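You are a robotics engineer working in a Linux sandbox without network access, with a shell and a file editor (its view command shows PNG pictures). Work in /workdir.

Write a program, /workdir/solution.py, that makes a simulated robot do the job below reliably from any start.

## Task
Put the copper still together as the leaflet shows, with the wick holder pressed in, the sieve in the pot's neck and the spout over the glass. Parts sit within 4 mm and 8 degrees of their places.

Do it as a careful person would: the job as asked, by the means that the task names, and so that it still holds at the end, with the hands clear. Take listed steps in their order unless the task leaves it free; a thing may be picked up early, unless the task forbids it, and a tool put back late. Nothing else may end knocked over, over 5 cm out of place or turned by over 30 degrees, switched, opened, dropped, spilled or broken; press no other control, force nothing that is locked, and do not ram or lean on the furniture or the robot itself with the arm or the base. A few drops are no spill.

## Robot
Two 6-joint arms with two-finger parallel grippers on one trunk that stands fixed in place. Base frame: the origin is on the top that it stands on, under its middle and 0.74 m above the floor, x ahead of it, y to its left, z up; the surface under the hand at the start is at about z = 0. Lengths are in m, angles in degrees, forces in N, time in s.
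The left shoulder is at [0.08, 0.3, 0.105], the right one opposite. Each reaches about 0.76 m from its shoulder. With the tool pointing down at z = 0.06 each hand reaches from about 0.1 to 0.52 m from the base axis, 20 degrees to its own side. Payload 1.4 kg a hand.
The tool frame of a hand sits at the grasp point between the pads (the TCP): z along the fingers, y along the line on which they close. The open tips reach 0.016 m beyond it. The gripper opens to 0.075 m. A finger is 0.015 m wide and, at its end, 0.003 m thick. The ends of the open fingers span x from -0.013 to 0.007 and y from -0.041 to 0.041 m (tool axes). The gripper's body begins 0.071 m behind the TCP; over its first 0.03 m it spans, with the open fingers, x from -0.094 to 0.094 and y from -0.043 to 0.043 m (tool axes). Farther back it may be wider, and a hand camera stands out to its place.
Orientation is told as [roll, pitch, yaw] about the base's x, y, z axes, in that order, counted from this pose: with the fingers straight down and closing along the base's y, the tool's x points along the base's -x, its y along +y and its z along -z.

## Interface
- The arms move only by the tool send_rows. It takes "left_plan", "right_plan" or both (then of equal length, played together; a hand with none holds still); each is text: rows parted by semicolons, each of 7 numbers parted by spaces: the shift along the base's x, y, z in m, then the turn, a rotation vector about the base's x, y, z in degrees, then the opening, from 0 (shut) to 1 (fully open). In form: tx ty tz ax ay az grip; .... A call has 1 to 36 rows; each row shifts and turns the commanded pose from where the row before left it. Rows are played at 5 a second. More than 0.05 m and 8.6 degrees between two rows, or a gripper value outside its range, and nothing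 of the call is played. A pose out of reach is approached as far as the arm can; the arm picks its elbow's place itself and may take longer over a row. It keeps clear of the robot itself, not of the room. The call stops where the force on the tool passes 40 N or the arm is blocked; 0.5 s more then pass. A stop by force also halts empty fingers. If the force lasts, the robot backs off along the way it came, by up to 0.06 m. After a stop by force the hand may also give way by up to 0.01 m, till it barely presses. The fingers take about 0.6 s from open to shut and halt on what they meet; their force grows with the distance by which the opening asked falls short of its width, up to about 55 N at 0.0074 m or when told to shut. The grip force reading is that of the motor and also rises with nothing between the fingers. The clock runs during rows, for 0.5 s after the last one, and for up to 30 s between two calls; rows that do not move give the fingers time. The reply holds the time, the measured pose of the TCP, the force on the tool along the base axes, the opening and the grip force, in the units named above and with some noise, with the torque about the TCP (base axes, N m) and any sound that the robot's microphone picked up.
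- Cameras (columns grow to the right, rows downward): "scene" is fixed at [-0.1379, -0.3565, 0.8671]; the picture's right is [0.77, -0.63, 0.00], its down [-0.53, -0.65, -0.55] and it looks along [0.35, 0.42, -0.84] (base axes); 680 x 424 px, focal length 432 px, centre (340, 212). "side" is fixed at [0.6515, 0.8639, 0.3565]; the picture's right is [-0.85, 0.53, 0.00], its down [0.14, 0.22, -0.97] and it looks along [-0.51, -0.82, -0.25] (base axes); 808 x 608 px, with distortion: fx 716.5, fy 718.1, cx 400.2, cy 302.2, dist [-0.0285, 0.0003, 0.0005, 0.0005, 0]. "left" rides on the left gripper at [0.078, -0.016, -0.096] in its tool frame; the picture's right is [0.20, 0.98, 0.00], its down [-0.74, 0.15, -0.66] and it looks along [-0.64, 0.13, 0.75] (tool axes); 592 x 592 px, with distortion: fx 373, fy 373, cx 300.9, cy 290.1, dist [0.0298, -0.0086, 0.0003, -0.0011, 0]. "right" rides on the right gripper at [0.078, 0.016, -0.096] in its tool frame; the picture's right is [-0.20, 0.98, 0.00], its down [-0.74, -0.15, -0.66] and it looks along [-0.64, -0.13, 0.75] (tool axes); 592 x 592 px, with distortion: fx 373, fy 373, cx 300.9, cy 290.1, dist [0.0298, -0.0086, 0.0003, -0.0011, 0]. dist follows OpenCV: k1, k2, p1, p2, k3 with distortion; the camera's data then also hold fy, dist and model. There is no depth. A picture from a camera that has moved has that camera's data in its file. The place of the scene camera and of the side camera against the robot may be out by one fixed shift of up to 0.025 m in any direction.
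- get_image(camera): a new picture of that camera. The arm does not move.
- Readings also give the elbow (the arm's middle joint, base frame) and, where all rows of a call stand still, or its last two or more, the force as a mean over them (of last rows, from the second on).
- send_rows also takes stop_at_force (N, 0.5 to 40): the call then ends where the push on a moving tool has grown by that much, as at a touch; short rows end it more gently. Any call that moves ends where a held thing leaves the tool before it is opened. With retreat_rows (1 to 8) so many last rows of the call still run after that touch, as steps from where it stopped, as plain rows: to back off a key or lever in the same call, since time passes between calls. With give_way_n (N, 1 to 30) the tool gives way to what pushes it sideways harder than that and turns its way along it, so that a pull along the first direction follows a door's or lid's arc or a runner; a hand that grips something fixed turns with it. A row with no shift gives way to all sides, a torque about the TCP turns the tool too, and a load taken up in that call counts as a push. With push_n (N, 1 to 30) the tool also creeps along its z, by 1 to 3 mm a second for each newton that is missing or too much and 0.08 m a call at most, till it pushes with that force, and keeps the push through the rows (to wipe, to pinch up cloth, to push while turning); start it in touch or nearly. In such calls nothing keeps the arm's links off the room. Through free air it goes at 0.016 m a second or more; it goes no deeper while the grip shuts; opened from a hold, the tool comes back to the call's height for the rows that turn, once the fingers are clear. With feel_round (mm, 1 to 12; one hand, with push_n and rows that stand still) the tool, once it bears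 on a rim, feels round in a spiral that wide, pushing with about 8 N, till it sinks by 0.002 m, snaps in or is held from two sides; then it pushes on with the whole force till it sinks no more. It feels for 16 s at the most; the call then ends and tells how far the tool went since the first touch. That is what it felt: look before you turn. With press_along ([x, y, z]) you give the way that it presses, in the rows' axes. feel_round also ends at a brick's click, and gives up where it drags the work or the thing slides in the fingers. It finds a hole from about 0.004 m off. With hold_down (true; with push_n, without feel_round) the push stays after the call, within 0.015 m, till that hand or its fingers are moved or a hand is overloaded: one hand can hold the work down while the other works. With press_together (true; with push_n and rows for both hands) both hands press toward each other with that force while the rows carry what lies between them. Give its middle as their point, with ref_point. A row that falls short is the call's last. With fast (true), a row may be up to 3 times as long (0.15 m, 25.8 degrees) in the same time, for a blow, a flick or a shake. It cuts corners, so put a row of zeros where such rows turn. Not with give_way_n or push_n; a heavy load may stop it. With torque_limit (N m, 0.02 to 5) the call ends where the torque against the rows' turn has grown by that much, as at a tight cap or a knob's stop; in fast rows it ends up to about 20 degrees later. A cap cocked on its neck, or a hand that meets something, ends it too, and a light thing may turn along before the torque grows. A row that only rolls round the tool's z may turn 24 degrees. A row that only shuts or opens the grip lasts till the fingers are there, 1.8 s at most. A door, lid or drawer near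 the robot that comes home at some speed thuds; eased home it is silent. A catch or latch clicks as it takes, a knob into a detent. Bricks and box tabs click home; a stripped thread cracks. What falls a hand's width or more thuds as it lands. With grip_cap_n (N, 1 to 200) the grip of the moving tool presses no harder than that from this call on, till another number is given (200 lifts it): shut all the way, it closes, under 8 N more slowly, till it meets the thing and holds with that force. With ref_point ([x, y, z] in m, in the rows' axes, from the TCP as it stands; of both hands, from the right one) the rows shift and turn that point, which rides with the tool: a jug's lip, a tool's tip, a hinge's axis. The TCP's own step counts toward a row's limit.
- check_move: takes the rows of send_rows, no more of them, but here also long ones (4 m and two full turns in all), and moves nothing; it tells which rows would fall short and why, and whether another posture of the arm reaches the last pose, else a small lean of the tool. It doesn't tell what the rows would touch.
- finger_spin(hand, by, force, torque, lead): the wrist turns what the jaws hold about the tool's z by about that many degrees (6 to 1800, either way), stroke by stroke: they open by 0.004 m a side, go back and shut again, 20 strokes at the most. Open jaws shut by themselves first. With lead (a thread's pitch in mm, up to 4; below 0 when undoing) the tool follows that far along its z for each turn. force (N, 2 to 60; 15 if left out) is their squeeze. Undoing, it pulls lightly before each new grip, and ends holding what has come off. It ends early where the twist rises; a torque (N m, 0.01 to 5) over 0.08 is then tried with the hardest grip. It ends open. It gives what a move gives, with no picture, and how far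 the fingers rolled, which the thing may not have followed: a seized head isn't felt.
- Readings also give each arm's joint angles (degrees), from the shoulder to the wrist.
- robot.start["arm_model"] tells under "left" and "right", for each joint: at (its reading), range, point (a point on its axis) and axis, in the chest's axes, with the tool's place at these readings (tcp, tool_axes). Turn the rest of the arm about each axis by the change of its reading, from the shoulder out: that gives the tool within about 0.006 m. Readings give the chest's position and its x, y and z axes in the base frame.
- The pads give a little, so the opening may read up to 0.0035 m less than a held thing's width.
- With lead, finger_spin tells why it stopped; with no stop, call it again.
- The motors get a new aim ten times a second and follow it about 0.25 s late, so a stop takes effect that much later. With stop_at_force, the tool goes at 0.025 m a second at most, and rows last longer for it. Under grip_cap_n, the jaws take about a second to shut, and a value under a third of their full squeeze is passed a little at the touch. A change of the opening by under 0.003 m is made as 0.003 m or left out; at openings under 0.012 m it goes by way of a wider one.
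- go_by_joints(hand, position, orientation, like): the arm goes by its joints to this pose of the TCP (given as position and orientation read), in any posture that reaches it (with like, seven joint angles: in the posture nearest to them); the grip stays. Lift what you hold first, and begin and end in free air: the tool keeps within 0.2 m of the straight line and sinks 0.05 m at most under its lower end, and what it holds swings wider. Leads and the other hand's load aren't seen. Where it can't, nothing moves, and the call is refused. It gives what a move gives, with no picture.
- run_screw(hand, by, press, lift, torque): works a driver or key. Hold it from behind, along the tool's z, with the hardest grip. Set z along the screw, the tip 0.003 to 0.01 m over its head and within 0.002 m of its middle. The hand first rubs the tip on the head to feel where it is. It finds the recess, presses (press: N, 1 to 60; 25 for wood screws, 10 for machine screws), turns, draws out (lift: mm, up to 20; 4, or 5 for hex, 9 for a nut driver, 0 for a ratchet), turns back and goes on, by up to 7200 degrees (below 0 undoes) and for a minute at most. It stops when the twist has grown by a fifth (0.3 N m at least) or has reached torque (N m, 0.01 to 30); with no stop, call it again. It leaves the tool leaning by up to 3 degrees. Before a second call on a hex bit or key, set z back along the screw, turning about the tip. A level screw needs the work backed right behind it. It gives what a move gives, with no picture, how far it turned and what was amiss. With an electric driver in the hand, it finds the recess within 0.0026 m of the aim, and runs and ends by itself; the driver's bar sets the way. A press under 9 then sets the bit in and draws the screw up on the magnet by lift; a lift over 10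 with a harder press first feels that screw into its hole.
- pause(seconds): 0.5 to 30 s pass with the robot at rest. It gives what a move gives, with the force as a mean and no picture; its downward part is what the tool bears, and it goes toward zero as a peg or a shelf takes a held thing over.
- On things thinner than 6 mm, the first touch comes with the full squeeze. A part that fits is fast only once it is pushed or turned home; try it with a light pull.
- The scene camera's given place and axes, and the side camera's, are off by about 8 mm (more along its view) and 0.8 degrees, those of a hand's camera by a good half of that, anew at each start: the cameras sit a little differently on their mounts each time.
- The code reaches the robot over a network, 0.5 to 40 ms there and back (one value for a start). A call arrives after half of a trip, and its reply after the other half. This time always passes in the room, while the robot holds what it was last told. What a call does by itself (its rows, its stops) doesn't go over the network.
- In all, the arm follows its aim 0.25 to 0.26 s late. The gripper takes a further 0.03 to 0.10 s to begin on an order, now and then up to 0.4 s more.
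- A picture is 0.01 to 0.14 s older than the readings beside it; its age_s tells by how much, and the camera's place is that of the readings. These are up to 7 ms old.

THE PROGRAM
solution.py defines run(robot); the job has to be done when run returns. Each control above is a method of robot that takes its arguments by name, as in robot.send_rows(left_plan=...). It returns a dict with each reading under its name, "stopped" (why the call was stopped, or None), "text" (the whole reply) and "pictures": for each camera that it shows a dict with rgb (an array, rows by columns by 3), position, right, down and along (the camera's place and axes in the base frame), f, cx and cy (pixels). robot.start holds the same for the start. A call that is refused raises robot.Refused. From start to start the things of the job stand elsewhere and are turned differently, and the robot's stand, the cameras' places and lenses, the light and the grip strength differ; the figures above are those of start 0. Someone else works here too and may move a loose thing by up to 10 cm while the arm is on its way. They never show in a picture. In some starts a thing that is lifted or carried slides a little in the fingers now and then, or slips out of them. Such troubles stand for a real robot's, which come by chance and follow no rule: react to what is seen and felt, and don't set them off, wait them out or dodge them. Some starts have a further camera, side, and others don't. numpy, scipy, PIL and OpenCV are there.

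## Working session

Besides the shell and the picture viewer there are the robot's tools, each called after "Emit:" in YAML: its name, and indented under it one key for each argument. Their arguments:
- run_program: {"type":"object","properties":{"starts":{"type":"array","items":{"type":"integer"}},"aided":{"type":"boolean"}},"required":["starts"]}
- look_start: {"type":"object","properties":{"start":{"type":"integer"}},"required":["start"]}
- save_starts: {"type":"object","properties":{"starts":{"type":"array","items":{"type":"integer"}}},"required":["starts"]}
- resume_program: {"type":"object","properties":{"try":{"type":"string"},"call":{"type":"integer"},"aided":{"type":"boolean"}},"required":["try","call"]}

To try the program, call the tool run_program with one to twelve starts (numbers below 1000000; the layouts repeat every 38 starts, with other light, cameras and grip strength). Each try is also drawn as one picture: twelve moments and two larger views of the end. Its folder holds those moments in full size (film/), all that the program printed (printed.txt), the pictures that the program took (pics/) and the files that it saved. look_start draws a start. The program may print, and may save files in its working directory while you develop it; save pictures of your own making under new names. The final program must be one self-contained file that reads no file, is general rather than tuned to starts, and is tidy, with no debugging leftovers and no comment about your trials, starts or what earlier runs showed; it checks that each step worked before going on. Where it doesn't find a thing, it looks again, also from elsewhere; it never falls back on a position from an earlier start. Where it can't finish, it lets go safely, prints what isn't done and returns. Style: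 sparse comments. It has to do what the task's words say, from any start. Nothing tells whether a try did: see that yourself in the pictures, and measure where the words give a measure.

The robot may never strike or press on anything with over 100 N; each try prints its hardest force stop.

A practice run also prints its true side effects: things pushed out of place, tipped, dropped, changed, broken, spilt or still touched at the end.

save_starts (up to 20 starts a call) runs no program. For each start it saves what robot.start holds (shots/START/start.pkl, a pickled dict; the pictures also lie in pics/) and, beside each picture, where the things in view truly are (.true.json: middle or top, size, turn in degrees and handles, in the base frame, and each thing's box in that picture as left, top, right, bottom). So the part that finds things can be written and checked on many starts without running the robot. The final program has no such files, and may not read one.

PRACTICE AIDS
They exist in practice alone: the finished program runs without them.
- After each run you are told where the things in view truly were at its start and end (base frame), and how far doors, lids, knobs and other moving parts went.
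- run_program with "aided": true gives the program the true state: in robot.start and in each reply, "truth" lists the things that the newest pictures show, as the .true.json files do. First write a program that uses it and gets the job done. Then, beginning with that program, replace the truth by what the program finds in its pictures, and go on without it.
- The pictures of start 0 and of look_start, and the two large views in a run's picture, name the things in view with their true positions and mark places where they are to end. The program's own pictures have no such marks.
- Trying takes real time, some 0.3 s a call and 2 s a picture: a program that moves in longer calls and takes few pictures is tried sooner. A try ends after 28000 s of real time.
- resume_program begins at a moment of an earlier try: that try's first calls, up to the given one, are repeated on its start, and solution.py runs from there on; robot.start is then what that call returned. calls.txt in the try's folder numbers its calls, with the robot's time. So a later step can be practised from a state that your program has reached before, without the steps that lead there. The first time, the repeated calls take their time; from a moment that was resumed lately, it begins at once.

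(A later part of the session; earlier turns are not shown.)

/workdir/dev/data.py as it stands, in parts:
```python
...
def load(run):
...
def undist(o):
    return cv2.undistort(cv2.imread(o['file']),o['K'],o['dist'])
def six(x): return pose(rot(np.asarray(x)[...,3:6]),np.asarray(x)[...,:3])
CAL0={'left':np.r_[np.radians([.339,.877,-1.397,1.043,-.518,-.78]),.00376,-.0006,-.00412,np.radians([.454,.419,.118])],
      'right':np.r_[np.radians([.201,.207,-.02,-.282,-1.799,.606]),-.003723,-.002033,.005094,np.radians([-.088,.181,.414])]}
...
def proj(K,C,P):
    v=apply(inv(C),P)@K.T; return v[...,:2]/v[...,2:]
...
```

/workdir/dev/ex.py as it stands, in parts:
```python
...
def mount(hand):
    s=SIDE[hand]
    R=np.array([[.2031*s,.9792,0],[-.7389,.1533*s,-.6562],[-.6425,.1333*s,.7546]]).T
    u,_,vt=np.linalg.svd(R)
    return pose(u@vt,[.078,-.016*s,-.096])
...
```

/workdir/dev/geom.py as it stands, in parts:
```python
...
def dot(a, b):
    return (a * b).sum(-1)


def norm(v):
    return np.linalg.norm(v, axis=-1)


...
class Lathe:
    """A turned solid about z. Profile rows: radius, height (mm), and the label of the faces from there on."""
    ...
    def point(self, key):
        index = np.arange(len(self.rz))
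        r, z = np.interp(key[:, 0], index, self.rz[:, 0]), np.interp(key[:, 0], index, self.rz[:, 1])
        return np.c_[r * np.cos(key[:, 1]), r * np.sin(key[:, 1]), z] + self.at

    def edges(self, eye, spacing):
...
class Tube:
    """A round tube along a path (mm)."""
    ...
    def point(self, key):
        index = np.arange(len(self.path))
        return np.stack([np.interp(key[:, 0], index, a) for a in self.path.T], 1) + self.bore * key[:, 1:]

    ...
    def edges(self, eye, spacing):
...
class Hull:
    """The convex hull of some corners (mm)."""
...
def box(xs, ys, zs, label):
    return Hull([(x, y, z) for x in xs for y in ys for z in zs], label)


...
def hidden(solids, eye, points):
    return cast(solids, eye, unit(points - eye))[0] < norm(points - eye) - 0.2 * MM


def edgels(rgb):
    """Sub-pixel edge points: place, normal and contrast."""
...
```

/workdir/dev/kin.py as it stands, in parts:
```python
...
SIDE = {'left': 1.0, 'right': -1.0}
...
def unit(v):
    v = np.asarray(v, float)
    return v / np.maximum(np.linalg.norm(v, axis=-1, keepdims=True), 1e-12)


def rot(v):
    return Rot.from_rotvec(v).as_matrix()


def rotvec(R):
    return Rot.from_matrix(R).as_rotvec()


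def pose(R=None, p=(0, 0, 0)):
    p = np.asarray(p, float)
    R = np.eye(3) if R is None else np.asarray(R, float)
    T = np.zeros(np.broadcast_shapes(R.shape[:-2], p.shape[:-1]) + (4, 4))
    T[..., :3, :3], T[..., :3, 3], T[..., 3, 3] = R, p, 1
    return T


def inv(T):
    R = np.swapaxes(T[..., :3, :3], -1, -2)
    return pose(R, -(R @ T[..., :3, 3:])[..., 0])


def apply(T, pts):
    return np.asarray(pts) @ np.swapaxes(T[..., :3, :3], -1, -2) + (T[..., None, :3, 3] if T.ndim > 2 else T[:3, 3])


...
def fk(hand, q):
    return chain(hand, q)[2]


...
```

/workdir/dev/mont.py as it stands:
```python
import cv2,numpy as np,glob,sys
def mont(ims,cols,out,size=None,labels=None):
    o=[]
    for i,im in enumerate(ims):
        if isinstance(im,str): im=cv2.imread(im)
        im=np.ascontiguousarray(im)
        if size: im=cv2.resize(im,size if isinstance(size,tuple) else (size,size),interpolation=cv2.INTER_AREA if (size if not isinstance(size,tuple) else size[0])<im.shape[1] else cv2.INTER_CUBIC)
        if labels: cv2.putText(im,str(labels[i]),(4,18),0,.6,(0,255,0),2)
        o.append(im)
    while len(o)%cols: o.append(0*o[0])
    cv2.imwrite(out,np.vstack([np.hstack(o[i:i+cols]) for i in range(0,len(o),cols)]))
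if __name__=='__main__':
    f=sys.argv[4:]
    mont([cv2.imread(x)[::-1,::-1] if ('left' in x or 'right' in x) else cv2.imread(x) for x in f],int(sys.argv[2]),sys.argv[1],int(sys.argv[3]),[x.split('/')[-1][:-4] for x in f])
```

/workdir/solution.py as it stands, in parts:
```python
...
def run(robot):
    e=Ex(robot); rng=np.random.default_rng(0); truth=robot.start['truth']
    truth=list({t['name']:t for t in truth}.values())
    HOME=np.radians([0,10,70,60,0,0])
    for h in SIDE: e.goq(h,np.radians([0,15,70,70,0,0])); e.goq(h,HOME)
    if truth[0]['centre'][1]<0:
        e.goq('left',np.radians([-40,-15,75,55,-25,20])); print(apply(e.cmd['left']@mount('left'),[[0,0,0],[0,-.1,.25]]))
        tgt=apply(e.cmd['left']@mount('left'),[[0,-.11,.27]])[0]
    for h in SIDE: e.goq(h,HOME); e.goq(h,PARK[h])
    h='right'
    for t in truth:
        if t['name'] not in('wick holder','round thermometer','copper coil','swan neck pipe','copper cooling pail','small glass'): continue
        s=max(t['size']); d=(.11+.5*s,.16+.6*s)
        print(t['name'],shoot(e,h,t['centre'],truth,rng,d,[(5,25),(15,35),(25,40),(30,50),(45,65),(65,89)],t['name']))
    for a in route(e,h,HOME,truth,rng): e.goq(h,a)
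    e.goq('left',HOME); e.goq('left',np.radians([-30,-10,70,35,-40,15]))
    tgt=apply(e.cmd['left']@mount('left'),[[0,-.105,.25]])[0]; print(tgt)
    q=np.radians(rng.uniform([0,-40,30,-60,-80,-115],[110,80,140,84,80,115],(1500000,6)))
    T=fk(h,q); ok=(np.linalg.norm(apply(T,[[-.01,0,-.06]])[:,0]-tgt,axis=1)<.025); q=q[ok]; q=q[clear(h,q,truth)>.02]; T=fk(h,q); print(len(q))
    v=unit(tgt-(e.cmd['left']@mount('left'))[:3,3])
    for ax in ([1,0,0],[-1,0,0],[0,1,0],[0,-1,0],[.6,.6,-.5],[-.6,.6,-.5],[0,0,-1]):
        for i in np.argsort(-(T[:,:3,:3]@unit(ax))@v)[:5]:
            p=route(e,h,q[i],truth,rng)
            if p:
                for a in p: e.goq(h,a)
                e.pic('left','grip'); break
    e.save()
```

View /workdir/tmp/a.jpg

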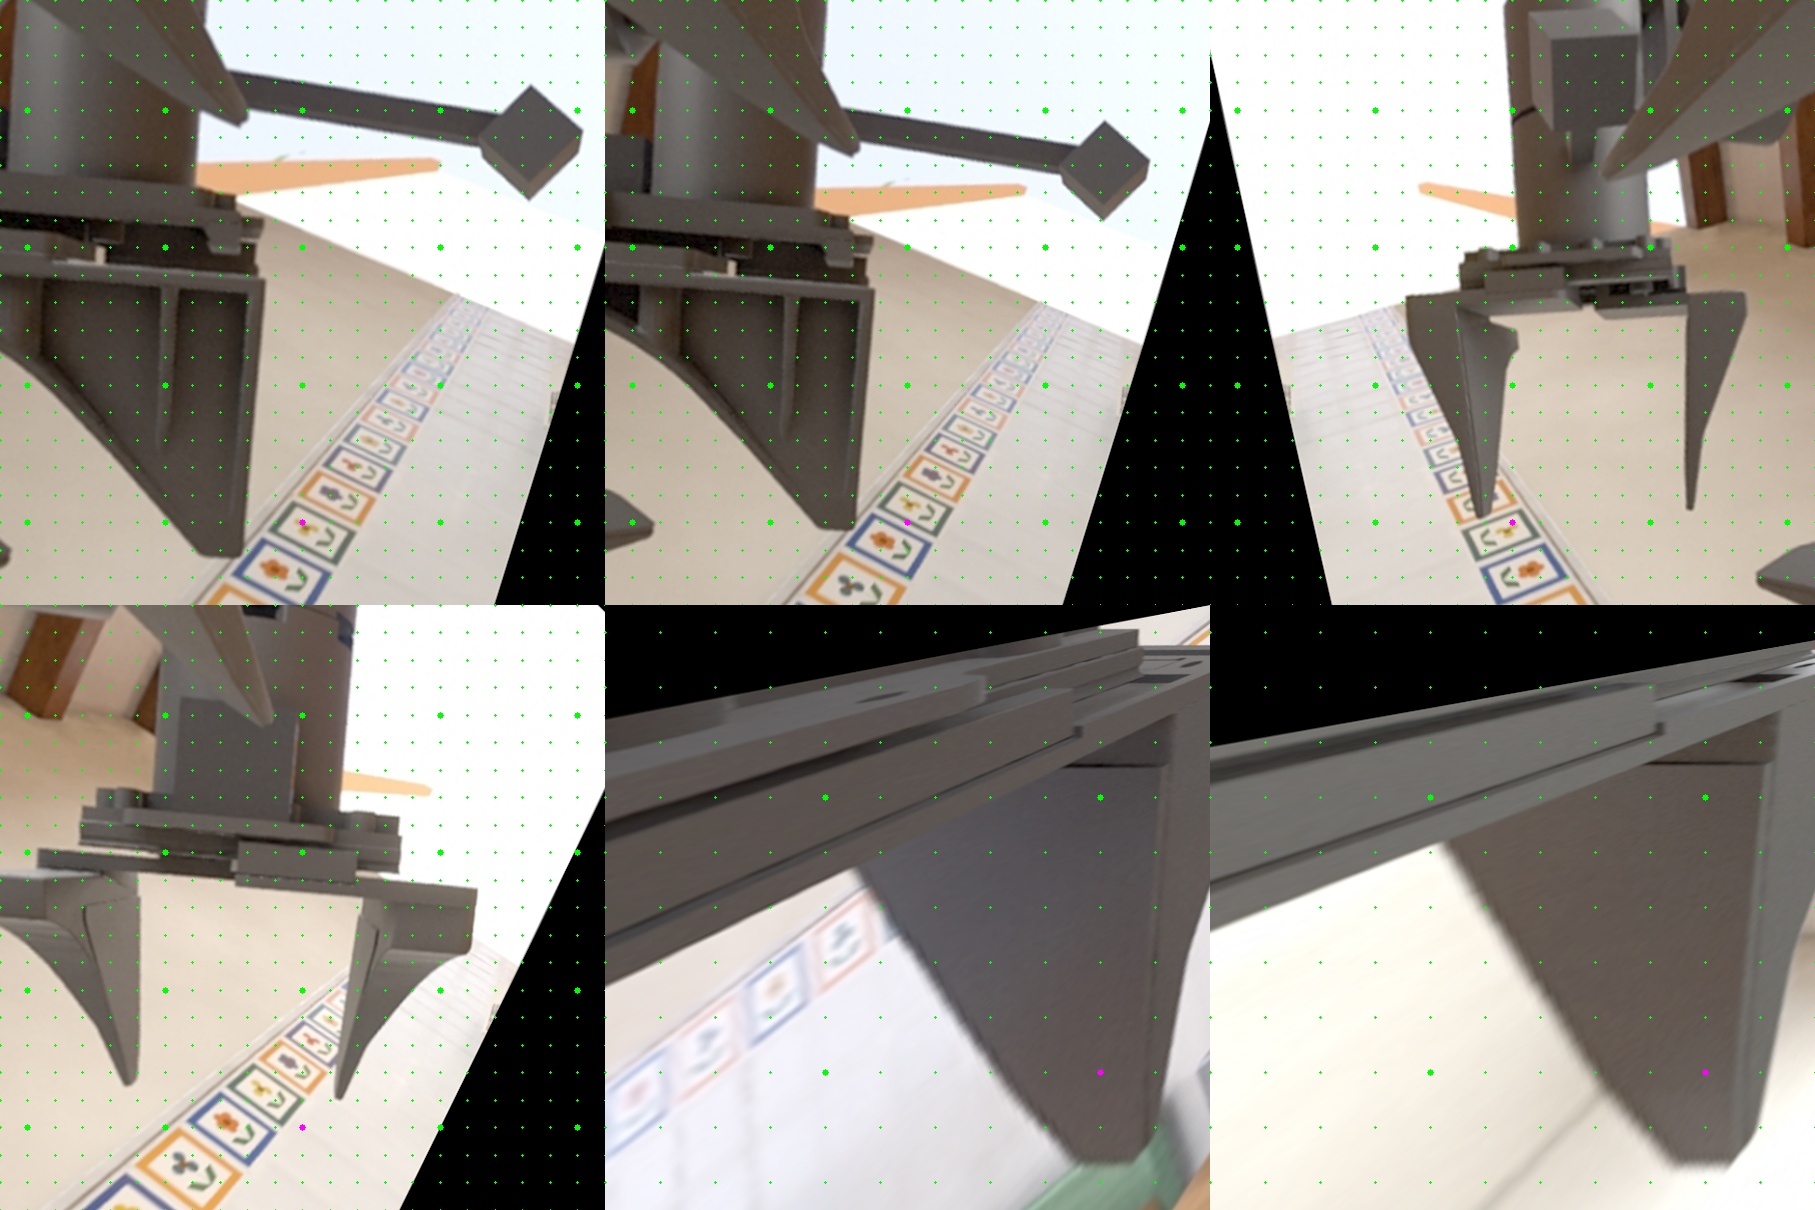

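```bash
cd /workdir/dev; cat > pmodel.py <<'EOF'
"""Parametric models (development)."""
from geom import *
import json,os
PF='/workdir/dev/params.json'
PAR=json.load(open(PF)) if os.path.exists(PF) else {}
DEF={}
def bez(P,n=40):
    P=np.array(P,float); t=np.linspace(0,1,n)[:,None]
    return (1-t)**3*P[0]+3*t*(1-t)**2*P[1]+3*t*t*(1-t)*P[2]+t**3*P[3]
def build(name,over={}):
    def p(k,d,sd=1.0):
        k=name+'.'+k; DEF[k]=(d,sd); return PAR.get(k,d)+over.get(k,0)
    def ring(ri,ro,z0,z1,c,lab,**k): return Lathe([(ri,z0,lab),(ro,z0),(ro,z1),(ri+c,z1),(ri,z1-c),(ri,z0)],**k)
    def screw(x,y,z,lab): return Lathe([(0,z,lab),(3,z),(3,z+1.5),(0,z+1.5)],at=(x,y,0))
    if name=='board':
        z=p('z',20); x0,x1,w=p('x0',-62,3),p('x1',235,3),p('w',64,2); X=p('X',130,2); R=p('R',42); ro=p('pro',39.5); zp=p('zp',72)
        return [box((x0,x1),(-w,w),(0,z),'board'),ring(p('ri',24.7),p('ro',28.5),z,p('rz',26),p('rc',1,.3),'ring')]+\
          [ring(p('si',4),p('so',7.5),z,p('sz',32),p('sc',1.2,.3),'socket',at=(R*np.cos(a),R*np.sin(a),0)) for a in np.radians([90,210,330])]+\
          [ring(p('gi',20.7),p('go',24),z,p('gz',25),p('gc',1,.3),'ring',at=(p('G',198,3),0,0)),
           ring(p('pri',35.7),ro,zp,p('prz',88),p('prc',1.5,.3),'rim',at=(X,0,0),notch=p('notch',8)),
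           Lathe([(0,z,'stand'),(p('f0',32),z),(p('f1',24),p('fz',26)),(p('f1',24),p('cz',58)),(p('f2',32),p('cz2',65)),(ro,p('cz2',65)),(ro,zp),(0,zp)],at=(X,0,0))]
    if name=='strip':
        z=p('z',14,3); a=p('a',105,3); w=p('w',22)
        return [box((-a,a),(-w,w),(0,z),'strip')]
    if name=='rack':
        z=p('z',8); w=p('w',17); 
        return [box((p('x0',-18,2),p('x1',148,2)),(-w,w),(0,z),'rack'),Lathe([(0,z,'rack'),(p('r',13),z),(p('r',13),p('h0',103,2)),(0,p('h0',103,2))]),Lathe([(0,z,'rack'),(p('r',13),z),(p('r',13),p('h1',22,2)),(0,p('h1',22,2))],at=(130,0,0))]
    if name=='leaflet':
        w=p('w',210); a=(p('y0',-96,3),p('z0',3,2)); b=(p('y1',50,5),p('z1',263,3)); d=3
        return [Hull([(x,y+k*d*.87,z-k*d*.48) for x in(-w,w) for y,z in(a,b) for k in(0,1)],'leaflet')]
    if name=='burner':
        r,rt,ri,c=p('r',24),p('rt',11.5),p('ri',7),p('c',.8,.3); h=p('h',30,.3); d=p('d',18)
        return [Lathe([(0,0,'burner'),(r-1,0),(r,1),(r,p('s',20)),(rt,h,'burner top'),(ri+c,h),(ri,h-c),(ri,d),(0,d)])]
    if name=='wick':
        a,b,c=p('a',6.9),p('b',11,.3),p('c',3.5); z1,z2,z3=p('z1',11),p('z2',22),p('z3',28,.3); ch=p('ch',1,.3)
        return [Lathe([(0,0,'wick plug'),(a-ch,0),(a,ch),(a,z1,'wick'),(b,z1),(b,z2),(c,z2,'wick tip'),(c,z3),(0,z3)])]
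    if name=='trivet':
        R=p('R',42); l=p('l',3.2); z0=p('z0',58); h=p('h',68,.3); ri,ro,c=p('ri',36),p('ro',48),p('c',1.5,.5); lc=p('lc',1,.3)
        return [Lathe([(ri,z0,'trivet'),(ro,z0),(ro,h),(ri+c,h),(ri,h-c),(ri,z0)])]+[Lathe([(0,0,'trivet leg'),(l-lc,0),(l,lc),(l,z0),(0,z0)],at=(R*np.cos(a),R*np.sin(a),0)) for a in np.radians([90,210,330])]
    if name=='pot':
        f=p('f',35); zf=p('zf',8,2); n=p('n',23.5); ni=p('ni',20.7); c=p('c',1,.3); h=p('h',90,.3); zl=p('zl',76,2); rl=p('rl',17); zn=p('zn',69)
        body=[(p('r%d'%z,r,2),z) for r,z in((45.5,16),(48,24),(48.5,32),(47.5,40),(45,48),(40.5,56),(33.5,63))]
        return [Lathe([(0,0,'pot foot'),(f-1,0),(f,1),(f,zf),(p('rs',41,2),zf,'pot')]+body+[(n,zn,'pot neck'),(n,h),(ni+c,h),(ni,h-c,'pot inside'),(ni,zl),(rl,zl),(rl,zn-6),(0,zn-6)])]
    if name=='sieve':
        r,t,s,k=p('r',20,.3),p('t',2),p('s',2.8),p('k',6); h=p('h',37,.3)
        return [Lathe([(0,0,'sieve'),(r,0),(r,t),(s,t,'sieve knob'),(s,p('z0',20)),(k,p('z1',23)),(k,p('z2',35)),(p('kt',4.5),h),(0,h)])]
    if name=='column':
        f,r,ri,c,zf,h=p('f',20),p('r',23.5,.3),p('ri',20.7),p('c',1,.3),p('zf',12),p('h',57,.3); b=p('b',24); fi=p('fi',16); zi=p('zi',12,3); fc=p('fc',1,.3)
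        return [Lathe([(fi,0,'column foot'),(f-fc,0),(f,fc),(f,zf,'column'),(r,zf),(r,p('b0',29)),(b,p('b0',29)),(b,p('b1',35)),(r,p('b1',35)),(r,h),(ri+c,h),(ri,h-c,'column inside'),(ri,zi),(fi,zi),(fi,0)])]
    if name=='dome':
        f,zf,n,ni,c,h,zn=p('f',20),p('zf',12),p('n',9.5),p('ni',5.5),p('c',1.4,.3),p('h',74,.3),p('zn',60); fc=p('fc',1,.3)
        body=[(p('r%d'%z,r,2),z) for r,z in((27.5,18),(29.7,24),(30,30),(28.5,37),(25,44),(20,50),(14,56))]
        return [Lathe([(0,0,'dome foot'),(f-fc,0),(f,fc),(f,zf),(p('rs',23.5),zf,'dome')]+body+[(n,zn,'dome neck'),(n,h),(ni+c,h),(ni,h-c),(ni,zn),(0,zn)])]
    if name=='glass':
        r0,r,ri,h=p('r0',19.5),p('r',20,.3),p('ri',17.5),p('h',40,.3); zb=p('zb',5)
        return [Lathe([(0,0,'glass'),(r0,0),(r,h),(ri,h,'glass inside'),(ri,zb),(0,zb)])]
    if name=='pail':
        r,l,ri,h=p('r',35),p('l',37,.3),p('ri',33),p('h',90,.3); zb=p('zb',4,2); so,si,sz,sc=p('so',11),p('si',6),p('sz',25,5),p('sc',3); 
        return [Lathe([(0,0,'pail'),(r-1,0),(r,1),(r,p('l0',85)),(l,p('l1',87)),(l,h),(ri,h,'pail inside'),(ri,zb),(so,zb,'pail socket'),(so,sz),(si+sc,sz),(si,sz-p('sd',3)),(si,zb),(0,zb)]),
                Tube([(34,0,p('s0',13,3)),(p('sx1',54,2),0,p('s1',10,3)),(p('sx2',60,2),0,p('s2',4,2))],p('sr',3),'spout')]
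    if name=='thermo':
        s,z,r,h=p('s',2.5),p('z',19),p('r',15,.3),p('h',31,.3); c=p('c',.6,.3)
        return [Lathe([(0,0,'thermo stem'),(s-c,0),(s,c),(s,z,'thermo'),(r,z),(r,h),(p('rd',13.5),h,'thermo dial'),(0,h)])]
    if name=='pipe':
        z0=p('z0',93,2); z1=p('z1',12,2); r=p('r',6.5); h=p('h',133,1); g=p('g',5,.3); C=p('C',10.5,.3); t=p('t',4.5); ri=p('ri',3); c=p('c',.8,.3); a=p('a',2); b=p('b',5); L=p('L',130,.5); pl=p('pl',12,.3)
        return [Lathe([(0,z0-pl,'pipe peg'),(g-1,z0-pl),(g,z0-pl+1),(g,z0,'pipe collar'),(C,z0),(C,z0+a),(r,z0+b,'pipe well'),(r,h),(ri+c,h),(ri,h-c),(ri,h-20),(0,h-20)]),
                Lathe([(0,z1-pl,'pipe peg'),(g-1,z1-pl),(g,z1-pl+1),(g,z1,'pipe collar'),(C,z1),(C,z1+a),(p('r1',6),z1+b),(0,z1+b)],at=(L,0,0)),
                Tube(bez([(0,0,p('b0',101,3)),(p('b1x',45,10),0,p('b1z',135,10)),(p('b2x',130,10),0,p('b2z',125,10)),(L,0,z1+b+3)]),t,'pipe')]
    if name=='coil':
        s=p('s',5); u=np.linspace(0,1,120); R=p('R',21); n=p('n',4.25,.3); za,zb=p('za',31,3),p('zb',90,3)
        rr=R*np.interp(u,[0,p('u0',.1,.05),1-p('u1',.1,.05),1],[0,1,1,0]); th=2*np.pi*n*u*HAND
        cr,cf,ci,h=p('cr',9),p('cf',10.5),p('ci',5.7),p('h',122,.3)
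        return [Lathe([(0,0,'coil stem'),(s-1,0),(s,1),(s,p('sz',33,2)),(0,p('sz',33,2))]),Tube(np.c_[rr*np.cos(th),rr*np.sin(th),za+(zb-za)*u],p('t',3.7),'coil'),
                Lathe([(0,p('c0',90,2),'coil cup'),(p('cb',5),p('c0',90,2)),(cr,p('c1',99,2)),(cr,p('c2',116,2)),(cf,h),(p('co',9.5),h),(ci,p('c3',118,2)),(ci,105),(0,105)])]
    if name=='finger':
        t0,t1,t2=p('t0',2.5),p('t1',8),p('t2',21)
        tip=[(p('xa',-5.5),0,p('zt',16.3,.3)),(p('xb',6),0,p('zt',16.3,.3)),(p('xc',7.7),0,p('zc',13)),(p('xa',-5.5),t0,p('zt',16.3,.3)),(p('xb',6),t0,p('zt',16.3,.3)),(p('xc',7.7),t0+.5,p('zc',13))]
        z1=p('z1',-22,3); mid=[(p('xm',-33),0,z1),(p('xn',11),0,z1),(p('xm',-33),t1,z1),(p('xo',11),t1,z1)]
        z2=p('z2',-58,2); top=[(p('xp',-60),0,z2),(p('xq',13),0,z2),(p('xp',-60),t2,z2),(p('xr',13),t2,z2)]
        return [Hull(tip+mid,'hand'),Hull(mid+top,'hand'),Hull(top+[(x,y,-71) for x in(-100,p('xq',13)) for y in(0,t2)],'hand')]
HAND=1
EOF
cat > ba.py <<'EOF'
from data import *
import pmodel
from pmodel import build,PAR,DEF
import scipy.sparse as sp, scipy.sparse.linalg as spl
NAMES={'spirit burner':'burner','iron trivet':'trivet','copper pot':'pot','herb sieve':'sieve','copper column':'column','copper onion dome':'dome','small glass':'glass','copper cooling pail':'pail','copper coil':'coil','swan neck pipe':'pipe','round thermometer':'thermo','wick holder':'wick','leaflet':'leaflet'}
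def Rz(a): return rot([0,0,np.radians(a)])
def from_truth(t,lie=0):
    n=NAMES[t['name']]; R=Rz(t['yaw'])
    if t['tilt']>3: R=Rz(t['yaw']+lie)@rot([0,np.radians(t['tilt']),0])
    mid=np.array([{'pail':.013,'pipe':.065}.get(n,0),0,t['size'][2]/2])
    return pose(R,np.array(t['centre'])-R@mid)
MIRROR=np.diag([1.,-1,1,1])
BODY=[box((-100,12),(-43,43),(-95,-62),'hand')]
def things(S,o):
    """(key, model name, pose in world) of everything that picture o may show"""
    out=[(k,k,T) for k,T in S['T'].items() if o.get('skip') is None or k not in o['skip']]
    F=tool(S,o)
    for s,M in((1,np.eye(4)),(-1,MIRROR)): out.append(('f%d'%s,'finger',F@pose(None,[0,s*o['gap']/2,0])@M))
    return out
def tool(S,o,dc=0): return fk(o['cam'],o['q']+(S['cal'][o['cam']]+dc)[:6])@six(o['d'])
def camera(S,o,dc=0): return tool(S,o,dc)@mount(o['cam'])@six((S['cal'][o['cam']]+dc)[6:])
def prep(o):
    if 'E' in o: return
    p,n,w=edgels(undist(o)[:,:,::-1]); o['E']=(p,n,w); o.setdefault('d',np.zeros(6))
def outline(S,o,M,px=2.5,maxd=.6):
    C=camera(S,o); eye=C[:3,3]; th=things(S,o); out=[]
    for key,name,T in th:
        e=apply(inv(T),eye)
        for k,s in enumerate(M[name]):
            c=apply(inv(C)@T,s.centre); d=norm(c)
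            if d-s.radius>maxd or c[2]<-s.radius: continue
            ky,al,ou=s.edges(e,max(d-s.radius*.7,.08)*px/373)
            if not len(ky): continue
            P=apply(T,s.point(ky)); v=apply(inv(C),P); uv=proj(o['K'],C,P)
            ok=(v[:,2]>.03)&(uv>4).all(1)&(uv<588).all(1)&(P[:,2]>-.001)
            if ok.any(): out.append(dict(key=key,name=name,k=k,T=T,ky=ky[ok],al=al[ok]@T[:3,:3].T,P=P[ok],Q=P[ok]+ou[ok]@T[:3,:3].T*6e-5))
    if not out: return out
    Q=np.concatenate([a['Q'] for a in out]); hid=hidden(BODY,apply(inv(tool(S,o)),eye),apply(inv(tool(S,o)),Q))
    for key,name,T in th:
        i=np.flatnonzero(~hid); hid[i]=hidden(M[name],apply(inv(T),eye),apply(inv(T),Q[i]))
    i=0
    for a in out:
        ok=~hid[i:i+len(a['P'])]; i+=len(ok)
        for f in('ky','al','P','Q'): a[f]=a[f][ok]
        a['uv']=proj(o['K'],C,a['P']); t=unit(proj(o['K'],C,a['P']+1e-5*a['al'])-a['uv']); a['n']=np.c_[-t[:,1],t[:,0]]
    return [a for a in out if len(a['P'])]
def dbl(n,k): return np.c_[n[:,0]**2-n[:,1]**2,2*n[:,0]*n[:,1]]*k
def models(over={}): return {n:build(n,over) for n in list(NAMES.values())+['board','strip','rack','finger']}
def step(scenes,sig,free=(),freecal=True,use=None,imsd=(.0005,.002),verbose=True):
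    M=models(); pars=[k for k in DEF if any(k.startswith(f) for f in free)]
    MP={k:build(k.split('.')[0],{k:1e-3}) for k in pars}
    idx={}; n=0
    def slot(k,m):
        nonlocal n
        if k not in idx: idx[k]=np.arange(n,n+m); n+=m
        return idx[k]
    for k in pars: slot(k,1)
    for si,S in enumerate(scenes):
        for h in SIDE: slot((si,h),12)
        for k in S['T']: slot((si,k),6)
        for j,o in enumerate(S['V']): slot((si,j),6)
    H=np.zeros((n,n)); g=np.zeros(n); stats={}
    for si,S in enumerate(scenes):
        for j,o in enumerate(S['V']):
            prep(o); out=outline(S,o,M)
            if not out: continue
            C=camera(S,o); F=tool(S,o); K=o['K']
            uv=np.concatenate([a['uv'] for a in out]); nn=np.concatenate([a['n'] for a in out]); own=np.concatenate([np.full(len(a['uv']),i) for i,a in enumerate(out)])
            p,en,ew=o['E']; kk=2*(sig+1)
            d,m=cKDTree(np.c_[uv,dbl(nn,kk)]).query(np.c_[p,dbl(en,kk)],distance_upper_bound=2.5*sig+1.8); ok=np.isfinite(d); m=m[ok]
            r=dot(p[ok]-uv[m],nn[m]); w=np.minimum(ew[ok]/4,1)*np.exp(-.5*(r/sig)**2)*np.exp(-(1-dot(en[ok],nn[m])**2)/.05)
            W=np.bincount(m,w,len(uv)); Rm=np.bincount(m,w*r,len(uv))/(W+1e-9); W=np.minimum(W,3); o['fit']=(W>.8).mean()
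            dC=[inv(C)@camera(S,o,1e-6*np.eye(12)[k]) for k in range(12)]; dC=np.array([np.r_[D[:3,3],rotvec(D[:3,:3])] for D in dC]).T/1e-6
            for i,a in enumerate(out):
                if use and a['name'] not in use: continue
                s=own==i; w=W[s]/(sig**2)*.05; r=Rm[s]; P=a['P']; v=apply(inv(C),P)
                st=stats.setdefault(a['name'],[0,0,0]); st[0]+=s.sum(); st[1]+=(W[s]>.8).sum(); st[2]+=((W[s]>.8)*r*r).sum()
                gv=np.c_[a['n']*K[0,0]/v[:,2:],-K[0,0]*dot(a['n'],v[:,:2])/v[:,2]**2]; gw=gv@C[:3,:3].T
                Jc=-np.c_[gv,np.cross(v,gv)]@dC; cols=[];J=[]
                if a['name']=='finger': Jc[:,:6]=0; w=w*.3
                else:
                    gt=gw@F[:3,:3]; J+=[-np.c_[gt,np.cross(apply(inv(F),P),gt)],np.c_[gw,np.cross(P-a['T'][:3,3],gw)]]; cols+=[idx[si,j],idx[si,a['key']]]
                J.append(Jc); cols.append(idx[si,o['cam']])
                for k in pars:
                    if k.startswith(a['name']+'.'):
                        J.append(dot(apply(a['T'],MP[k][a['k']].point(a['ky']))-P,gw)[:,None]/1e-3); cols.append(idx[k])
                J=np.hstack(J); c=np.concatenate(cols); H[np.ix_(c,c)]+=J.T@(J*w[:,None]); g[c]+=J.T@(w*r)
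    def prior(c,x,sd): H[c,c]+=1/np.asarray(sd)**2; g[c]-=x/np.asarray(sd)**2
    for k in pars: prior(idx[k],PAR.get(k,DEF[k][0])-DEF[k][0],DEF[k][1]*.5)
    for si,S in enumerate(scenes):
        for h in SIDE: prior(idx[si,h],S['cal'][h]*freecal,np.r_[[.03]*6,[.004]*3,[.008]*3] if freecal else [1e-7]*12)
        for k,T in S['T'].items():
            T0,sd=S['prior'][k]; prior(idx[si,k],np.r_[T[:3,3]-T0[:3,3],rotvec(T[:3,:3]@T0[:3,:3].T)],sd)
        for j,o in enumerate(S['V']): prior(idx[si,j],o['d'],np.repeat(imsd,3))
    x=np.linalg.solve(H,g)*1.3
    for k in pars: PAR[k]=float(PAR.get(k,DEF[k][0])+x[idx[k]][0])
    for si,S in enumerate(scenes):
        for h in SIDE: S['cal'][h]=S['cal'][h]+x[idx[si,h]]
        for k,T in S['T'].items(): d=x[idx[si,k]]; S['T'][k]=pose(rot(d[3:])@T[:3,:3],T[:3,3]+d[:3])
        for j,o in enumerate(S['V']): o['d']=o['d']+x[idx[si,j]]
    if verbose: print(sig,' '.join('%s %.2f/%.2f'%(k,v[1]/v[0],np.sqrt(v[2]/max(v[1],1))) for k,v in sorted(stats.items())),flush=True)
def overlay(S,o,M=None,s=2,box=None,edges=False):
    im=undist(o); im=cv2.resize((255*(im/255)**.8).astype('u1'),None,fx=s,fy=s,interpolation=cv2.INTER_CUBIC); o.setdefault('d',np.zeros(6))
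    if edges:
        prep(o)
        for u in o['E'][0]: im[int((u[1]+.5)*s),int((u[0]+.5)*s)]=(255,0,0)
    for a in outline(S,o,M or models(),px=4):
        for u in a['uv']: cv2.circle(im,(int((u[0]+.5)*s*16-8),int((u[1]+.5)*s*16-8)),12,(0,255,0),-1,cv2.LINE_AA,4)
    im=im[::-1,::-1]
    return im if box is None else im[int(box[1]*s):int(box[3]*s),int(box[0]*s):int(box[2]*s)]
def scene(V,cal,lie={}):
    tr={t['name']:t for o in V for t in o['truth'] if t['name'] in NAMES}; T={};pr={}
    for n,t in tr.items():
        k=NAMES[n]; T[k]=from_truth(t,lie.get(k,0))
        pr[k]=(T[k],[.0005,.0005,1e-5,1e-4,1e-4,.01] if t['tilt']<3 else [.003,.003,.002,.5,.5,.5])
    c=np.array(tr['swan neck pipe']['centre'])*[1,1,0]; pr['pipe']=(T['pipe'],[.0005,.0005,.0005,.01,.01,.01])
    for k,d in(('board',(-.14,.36,0)),('rack',(0,.065,0)),('strip',(-.197,-.03,0))):
        T[k]=pose(Rz(-90),c+d); pr[k]=(T[k],[.01,.01,1e-5,1e-4,1e-4,.01])
    return dict(V=V,cal={h:np.array(c) for h,c in cal.items()},T=T,prior=pr)
def savepar(): 
    import json; json.dump(PAR,open(pmodel.PF,'w'),indent=0)
EOF
python3 -c "
from ba import *
from mont import mont
V=[o for o in load(6)+load(5) if o['cam'] in SIDE and o['tag'] not in ('grip',)]
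S=scene(V,CAL0)
t=time.time()
mont([overlay(S,V[i],s=1.5,box=(0,150,592,592)) for i in (38,39,72,37,53,6)],2,'../tmp/a.jpg'); print(time.time()-t)
"
```

```text
Traceback (most recent call last):
  File "<string>", line 2, in <module>
    from ba import *
  File "/workdir/dev/ba.py", line 13, in <module>
    BODY=[box((-100,12),(-43,43),(-95,-62),'hand')]
          ^^^
NameError: name 'box' is not defined
```

View /workdir/tmp/a.jpg

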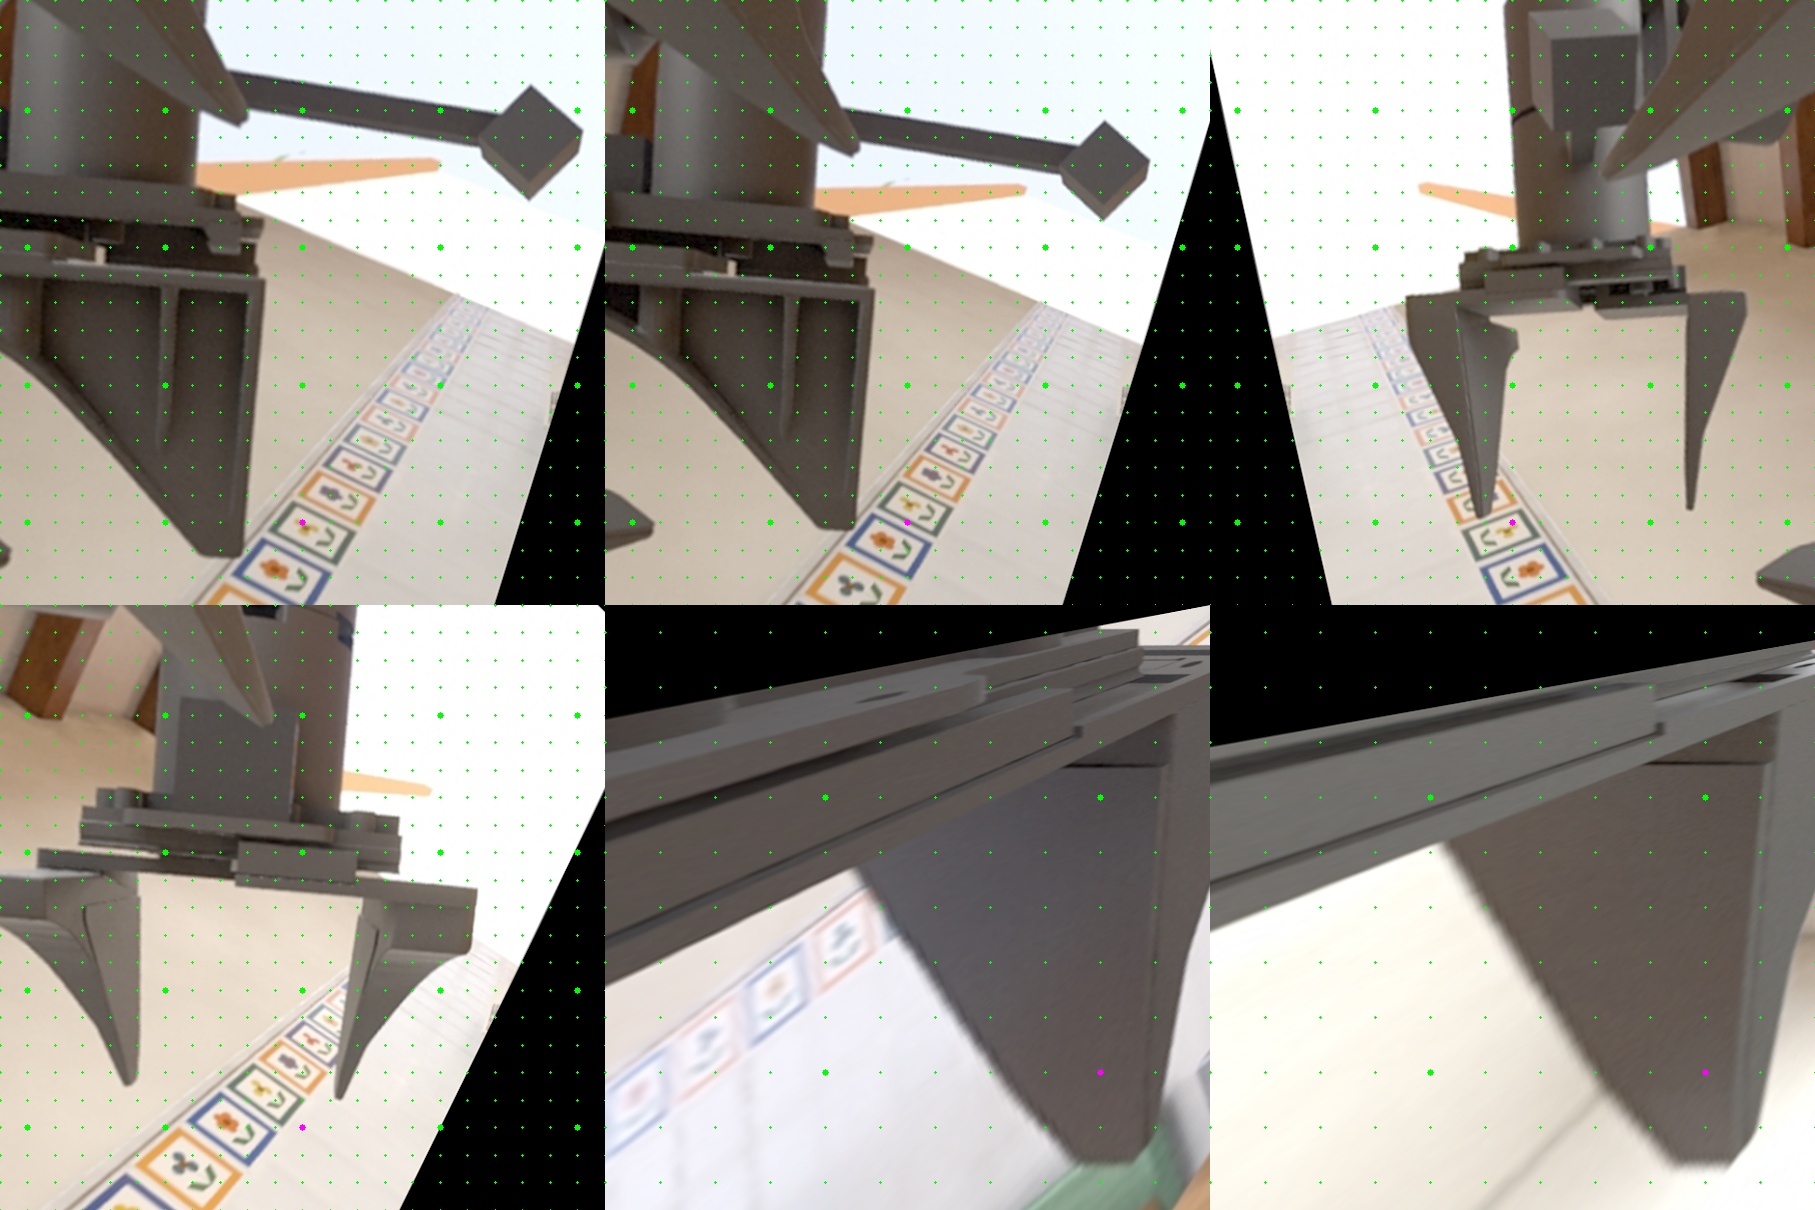

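```bash
cd /workdir; ls -la . dev runs; wc -l dev/*.py
```

```text
.:
total 40
drwxr-xr-x  8 agent agent 4096 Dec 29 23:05 .
drwxr-xr-x 22 root  root  4096 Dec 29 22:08 ..
drwxr-xr-x  3 agent agent 4096 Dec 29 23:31 dev
drwxr-xr-x  2 agent agent 4096 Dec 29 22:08 pics
drwxr-xr-x  7 agent agent 4096 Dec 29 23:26 runs
drwxr-xr-x 40 agent agent 4096 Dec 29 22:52 shots
-rw-r--r--  1 agent agent 1710 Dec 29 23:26 solution.py
drwxr-xr-x  3 agent agent 4096 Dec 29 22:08 start0
drwxr-xr-x  2 agent agent 4096 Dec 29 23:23 tmp

dev:
total 72
drwxr-xr-x 3 agent agent 4096 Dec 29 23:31 .
drwxr-xr-x 8 agent agent 4096 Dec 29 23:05 ..
drwxr-xr-x 2 agent agent 4096 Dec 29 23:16 __pycache__
-rw-r--r-- 1 agent agent 7741 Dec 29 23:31 ba.py
-rw-r--r-- 1 agent agent 2728 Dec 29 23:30 data.py
-rw-r--r-- 1 agent agent 1566 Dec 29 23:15 errfit.py
-rw-r--r-- 1 agent agent 5963 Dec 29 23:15 ex.py
-rw-r--r-- 1 agent agent 9616 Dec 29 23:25 geom.py
-rw-r--r-- 1 agent agent 3684 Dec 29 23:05 kin.py
-rw-r--r-- 1 agent agent  849 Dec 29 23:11 mont.py
-rw-r--r-- 1 agent agent 7230 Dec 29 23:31 pmodel.py
-rw-r--r-- 1 agent agent 4176 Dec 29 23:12 sfm.py

runs:
total 28
drwxr-xr-x 7 agent agent 4096 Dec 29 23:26 .
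drwxr-xr-x 8 agent agent 4096 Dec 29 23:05 ..
drwxr-xr-x 3 agent agent 4096 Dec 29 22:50 002_start1
drwxr-xr-x 4 agent agent 4096 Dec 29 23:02 004_start0
drwxr-xr-x 4 agent agent 4096 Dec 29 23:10 005_start0
drwxr-xr-x 4 agent agent 4096 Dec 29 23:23 006_start0
drwxr-xr-x 4 agent agent 4096 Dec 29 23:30 007_start12
  121 dev/ba.py
   45 dev/data.py
   22 dev/errfit.py
   99 dev/ex.py
  215 dev/geom.py
   99 dev/kin.py
   14 dev/mont.py
   81 dev/pmodel.py
   66 dev/sfm.py
  762 total
```

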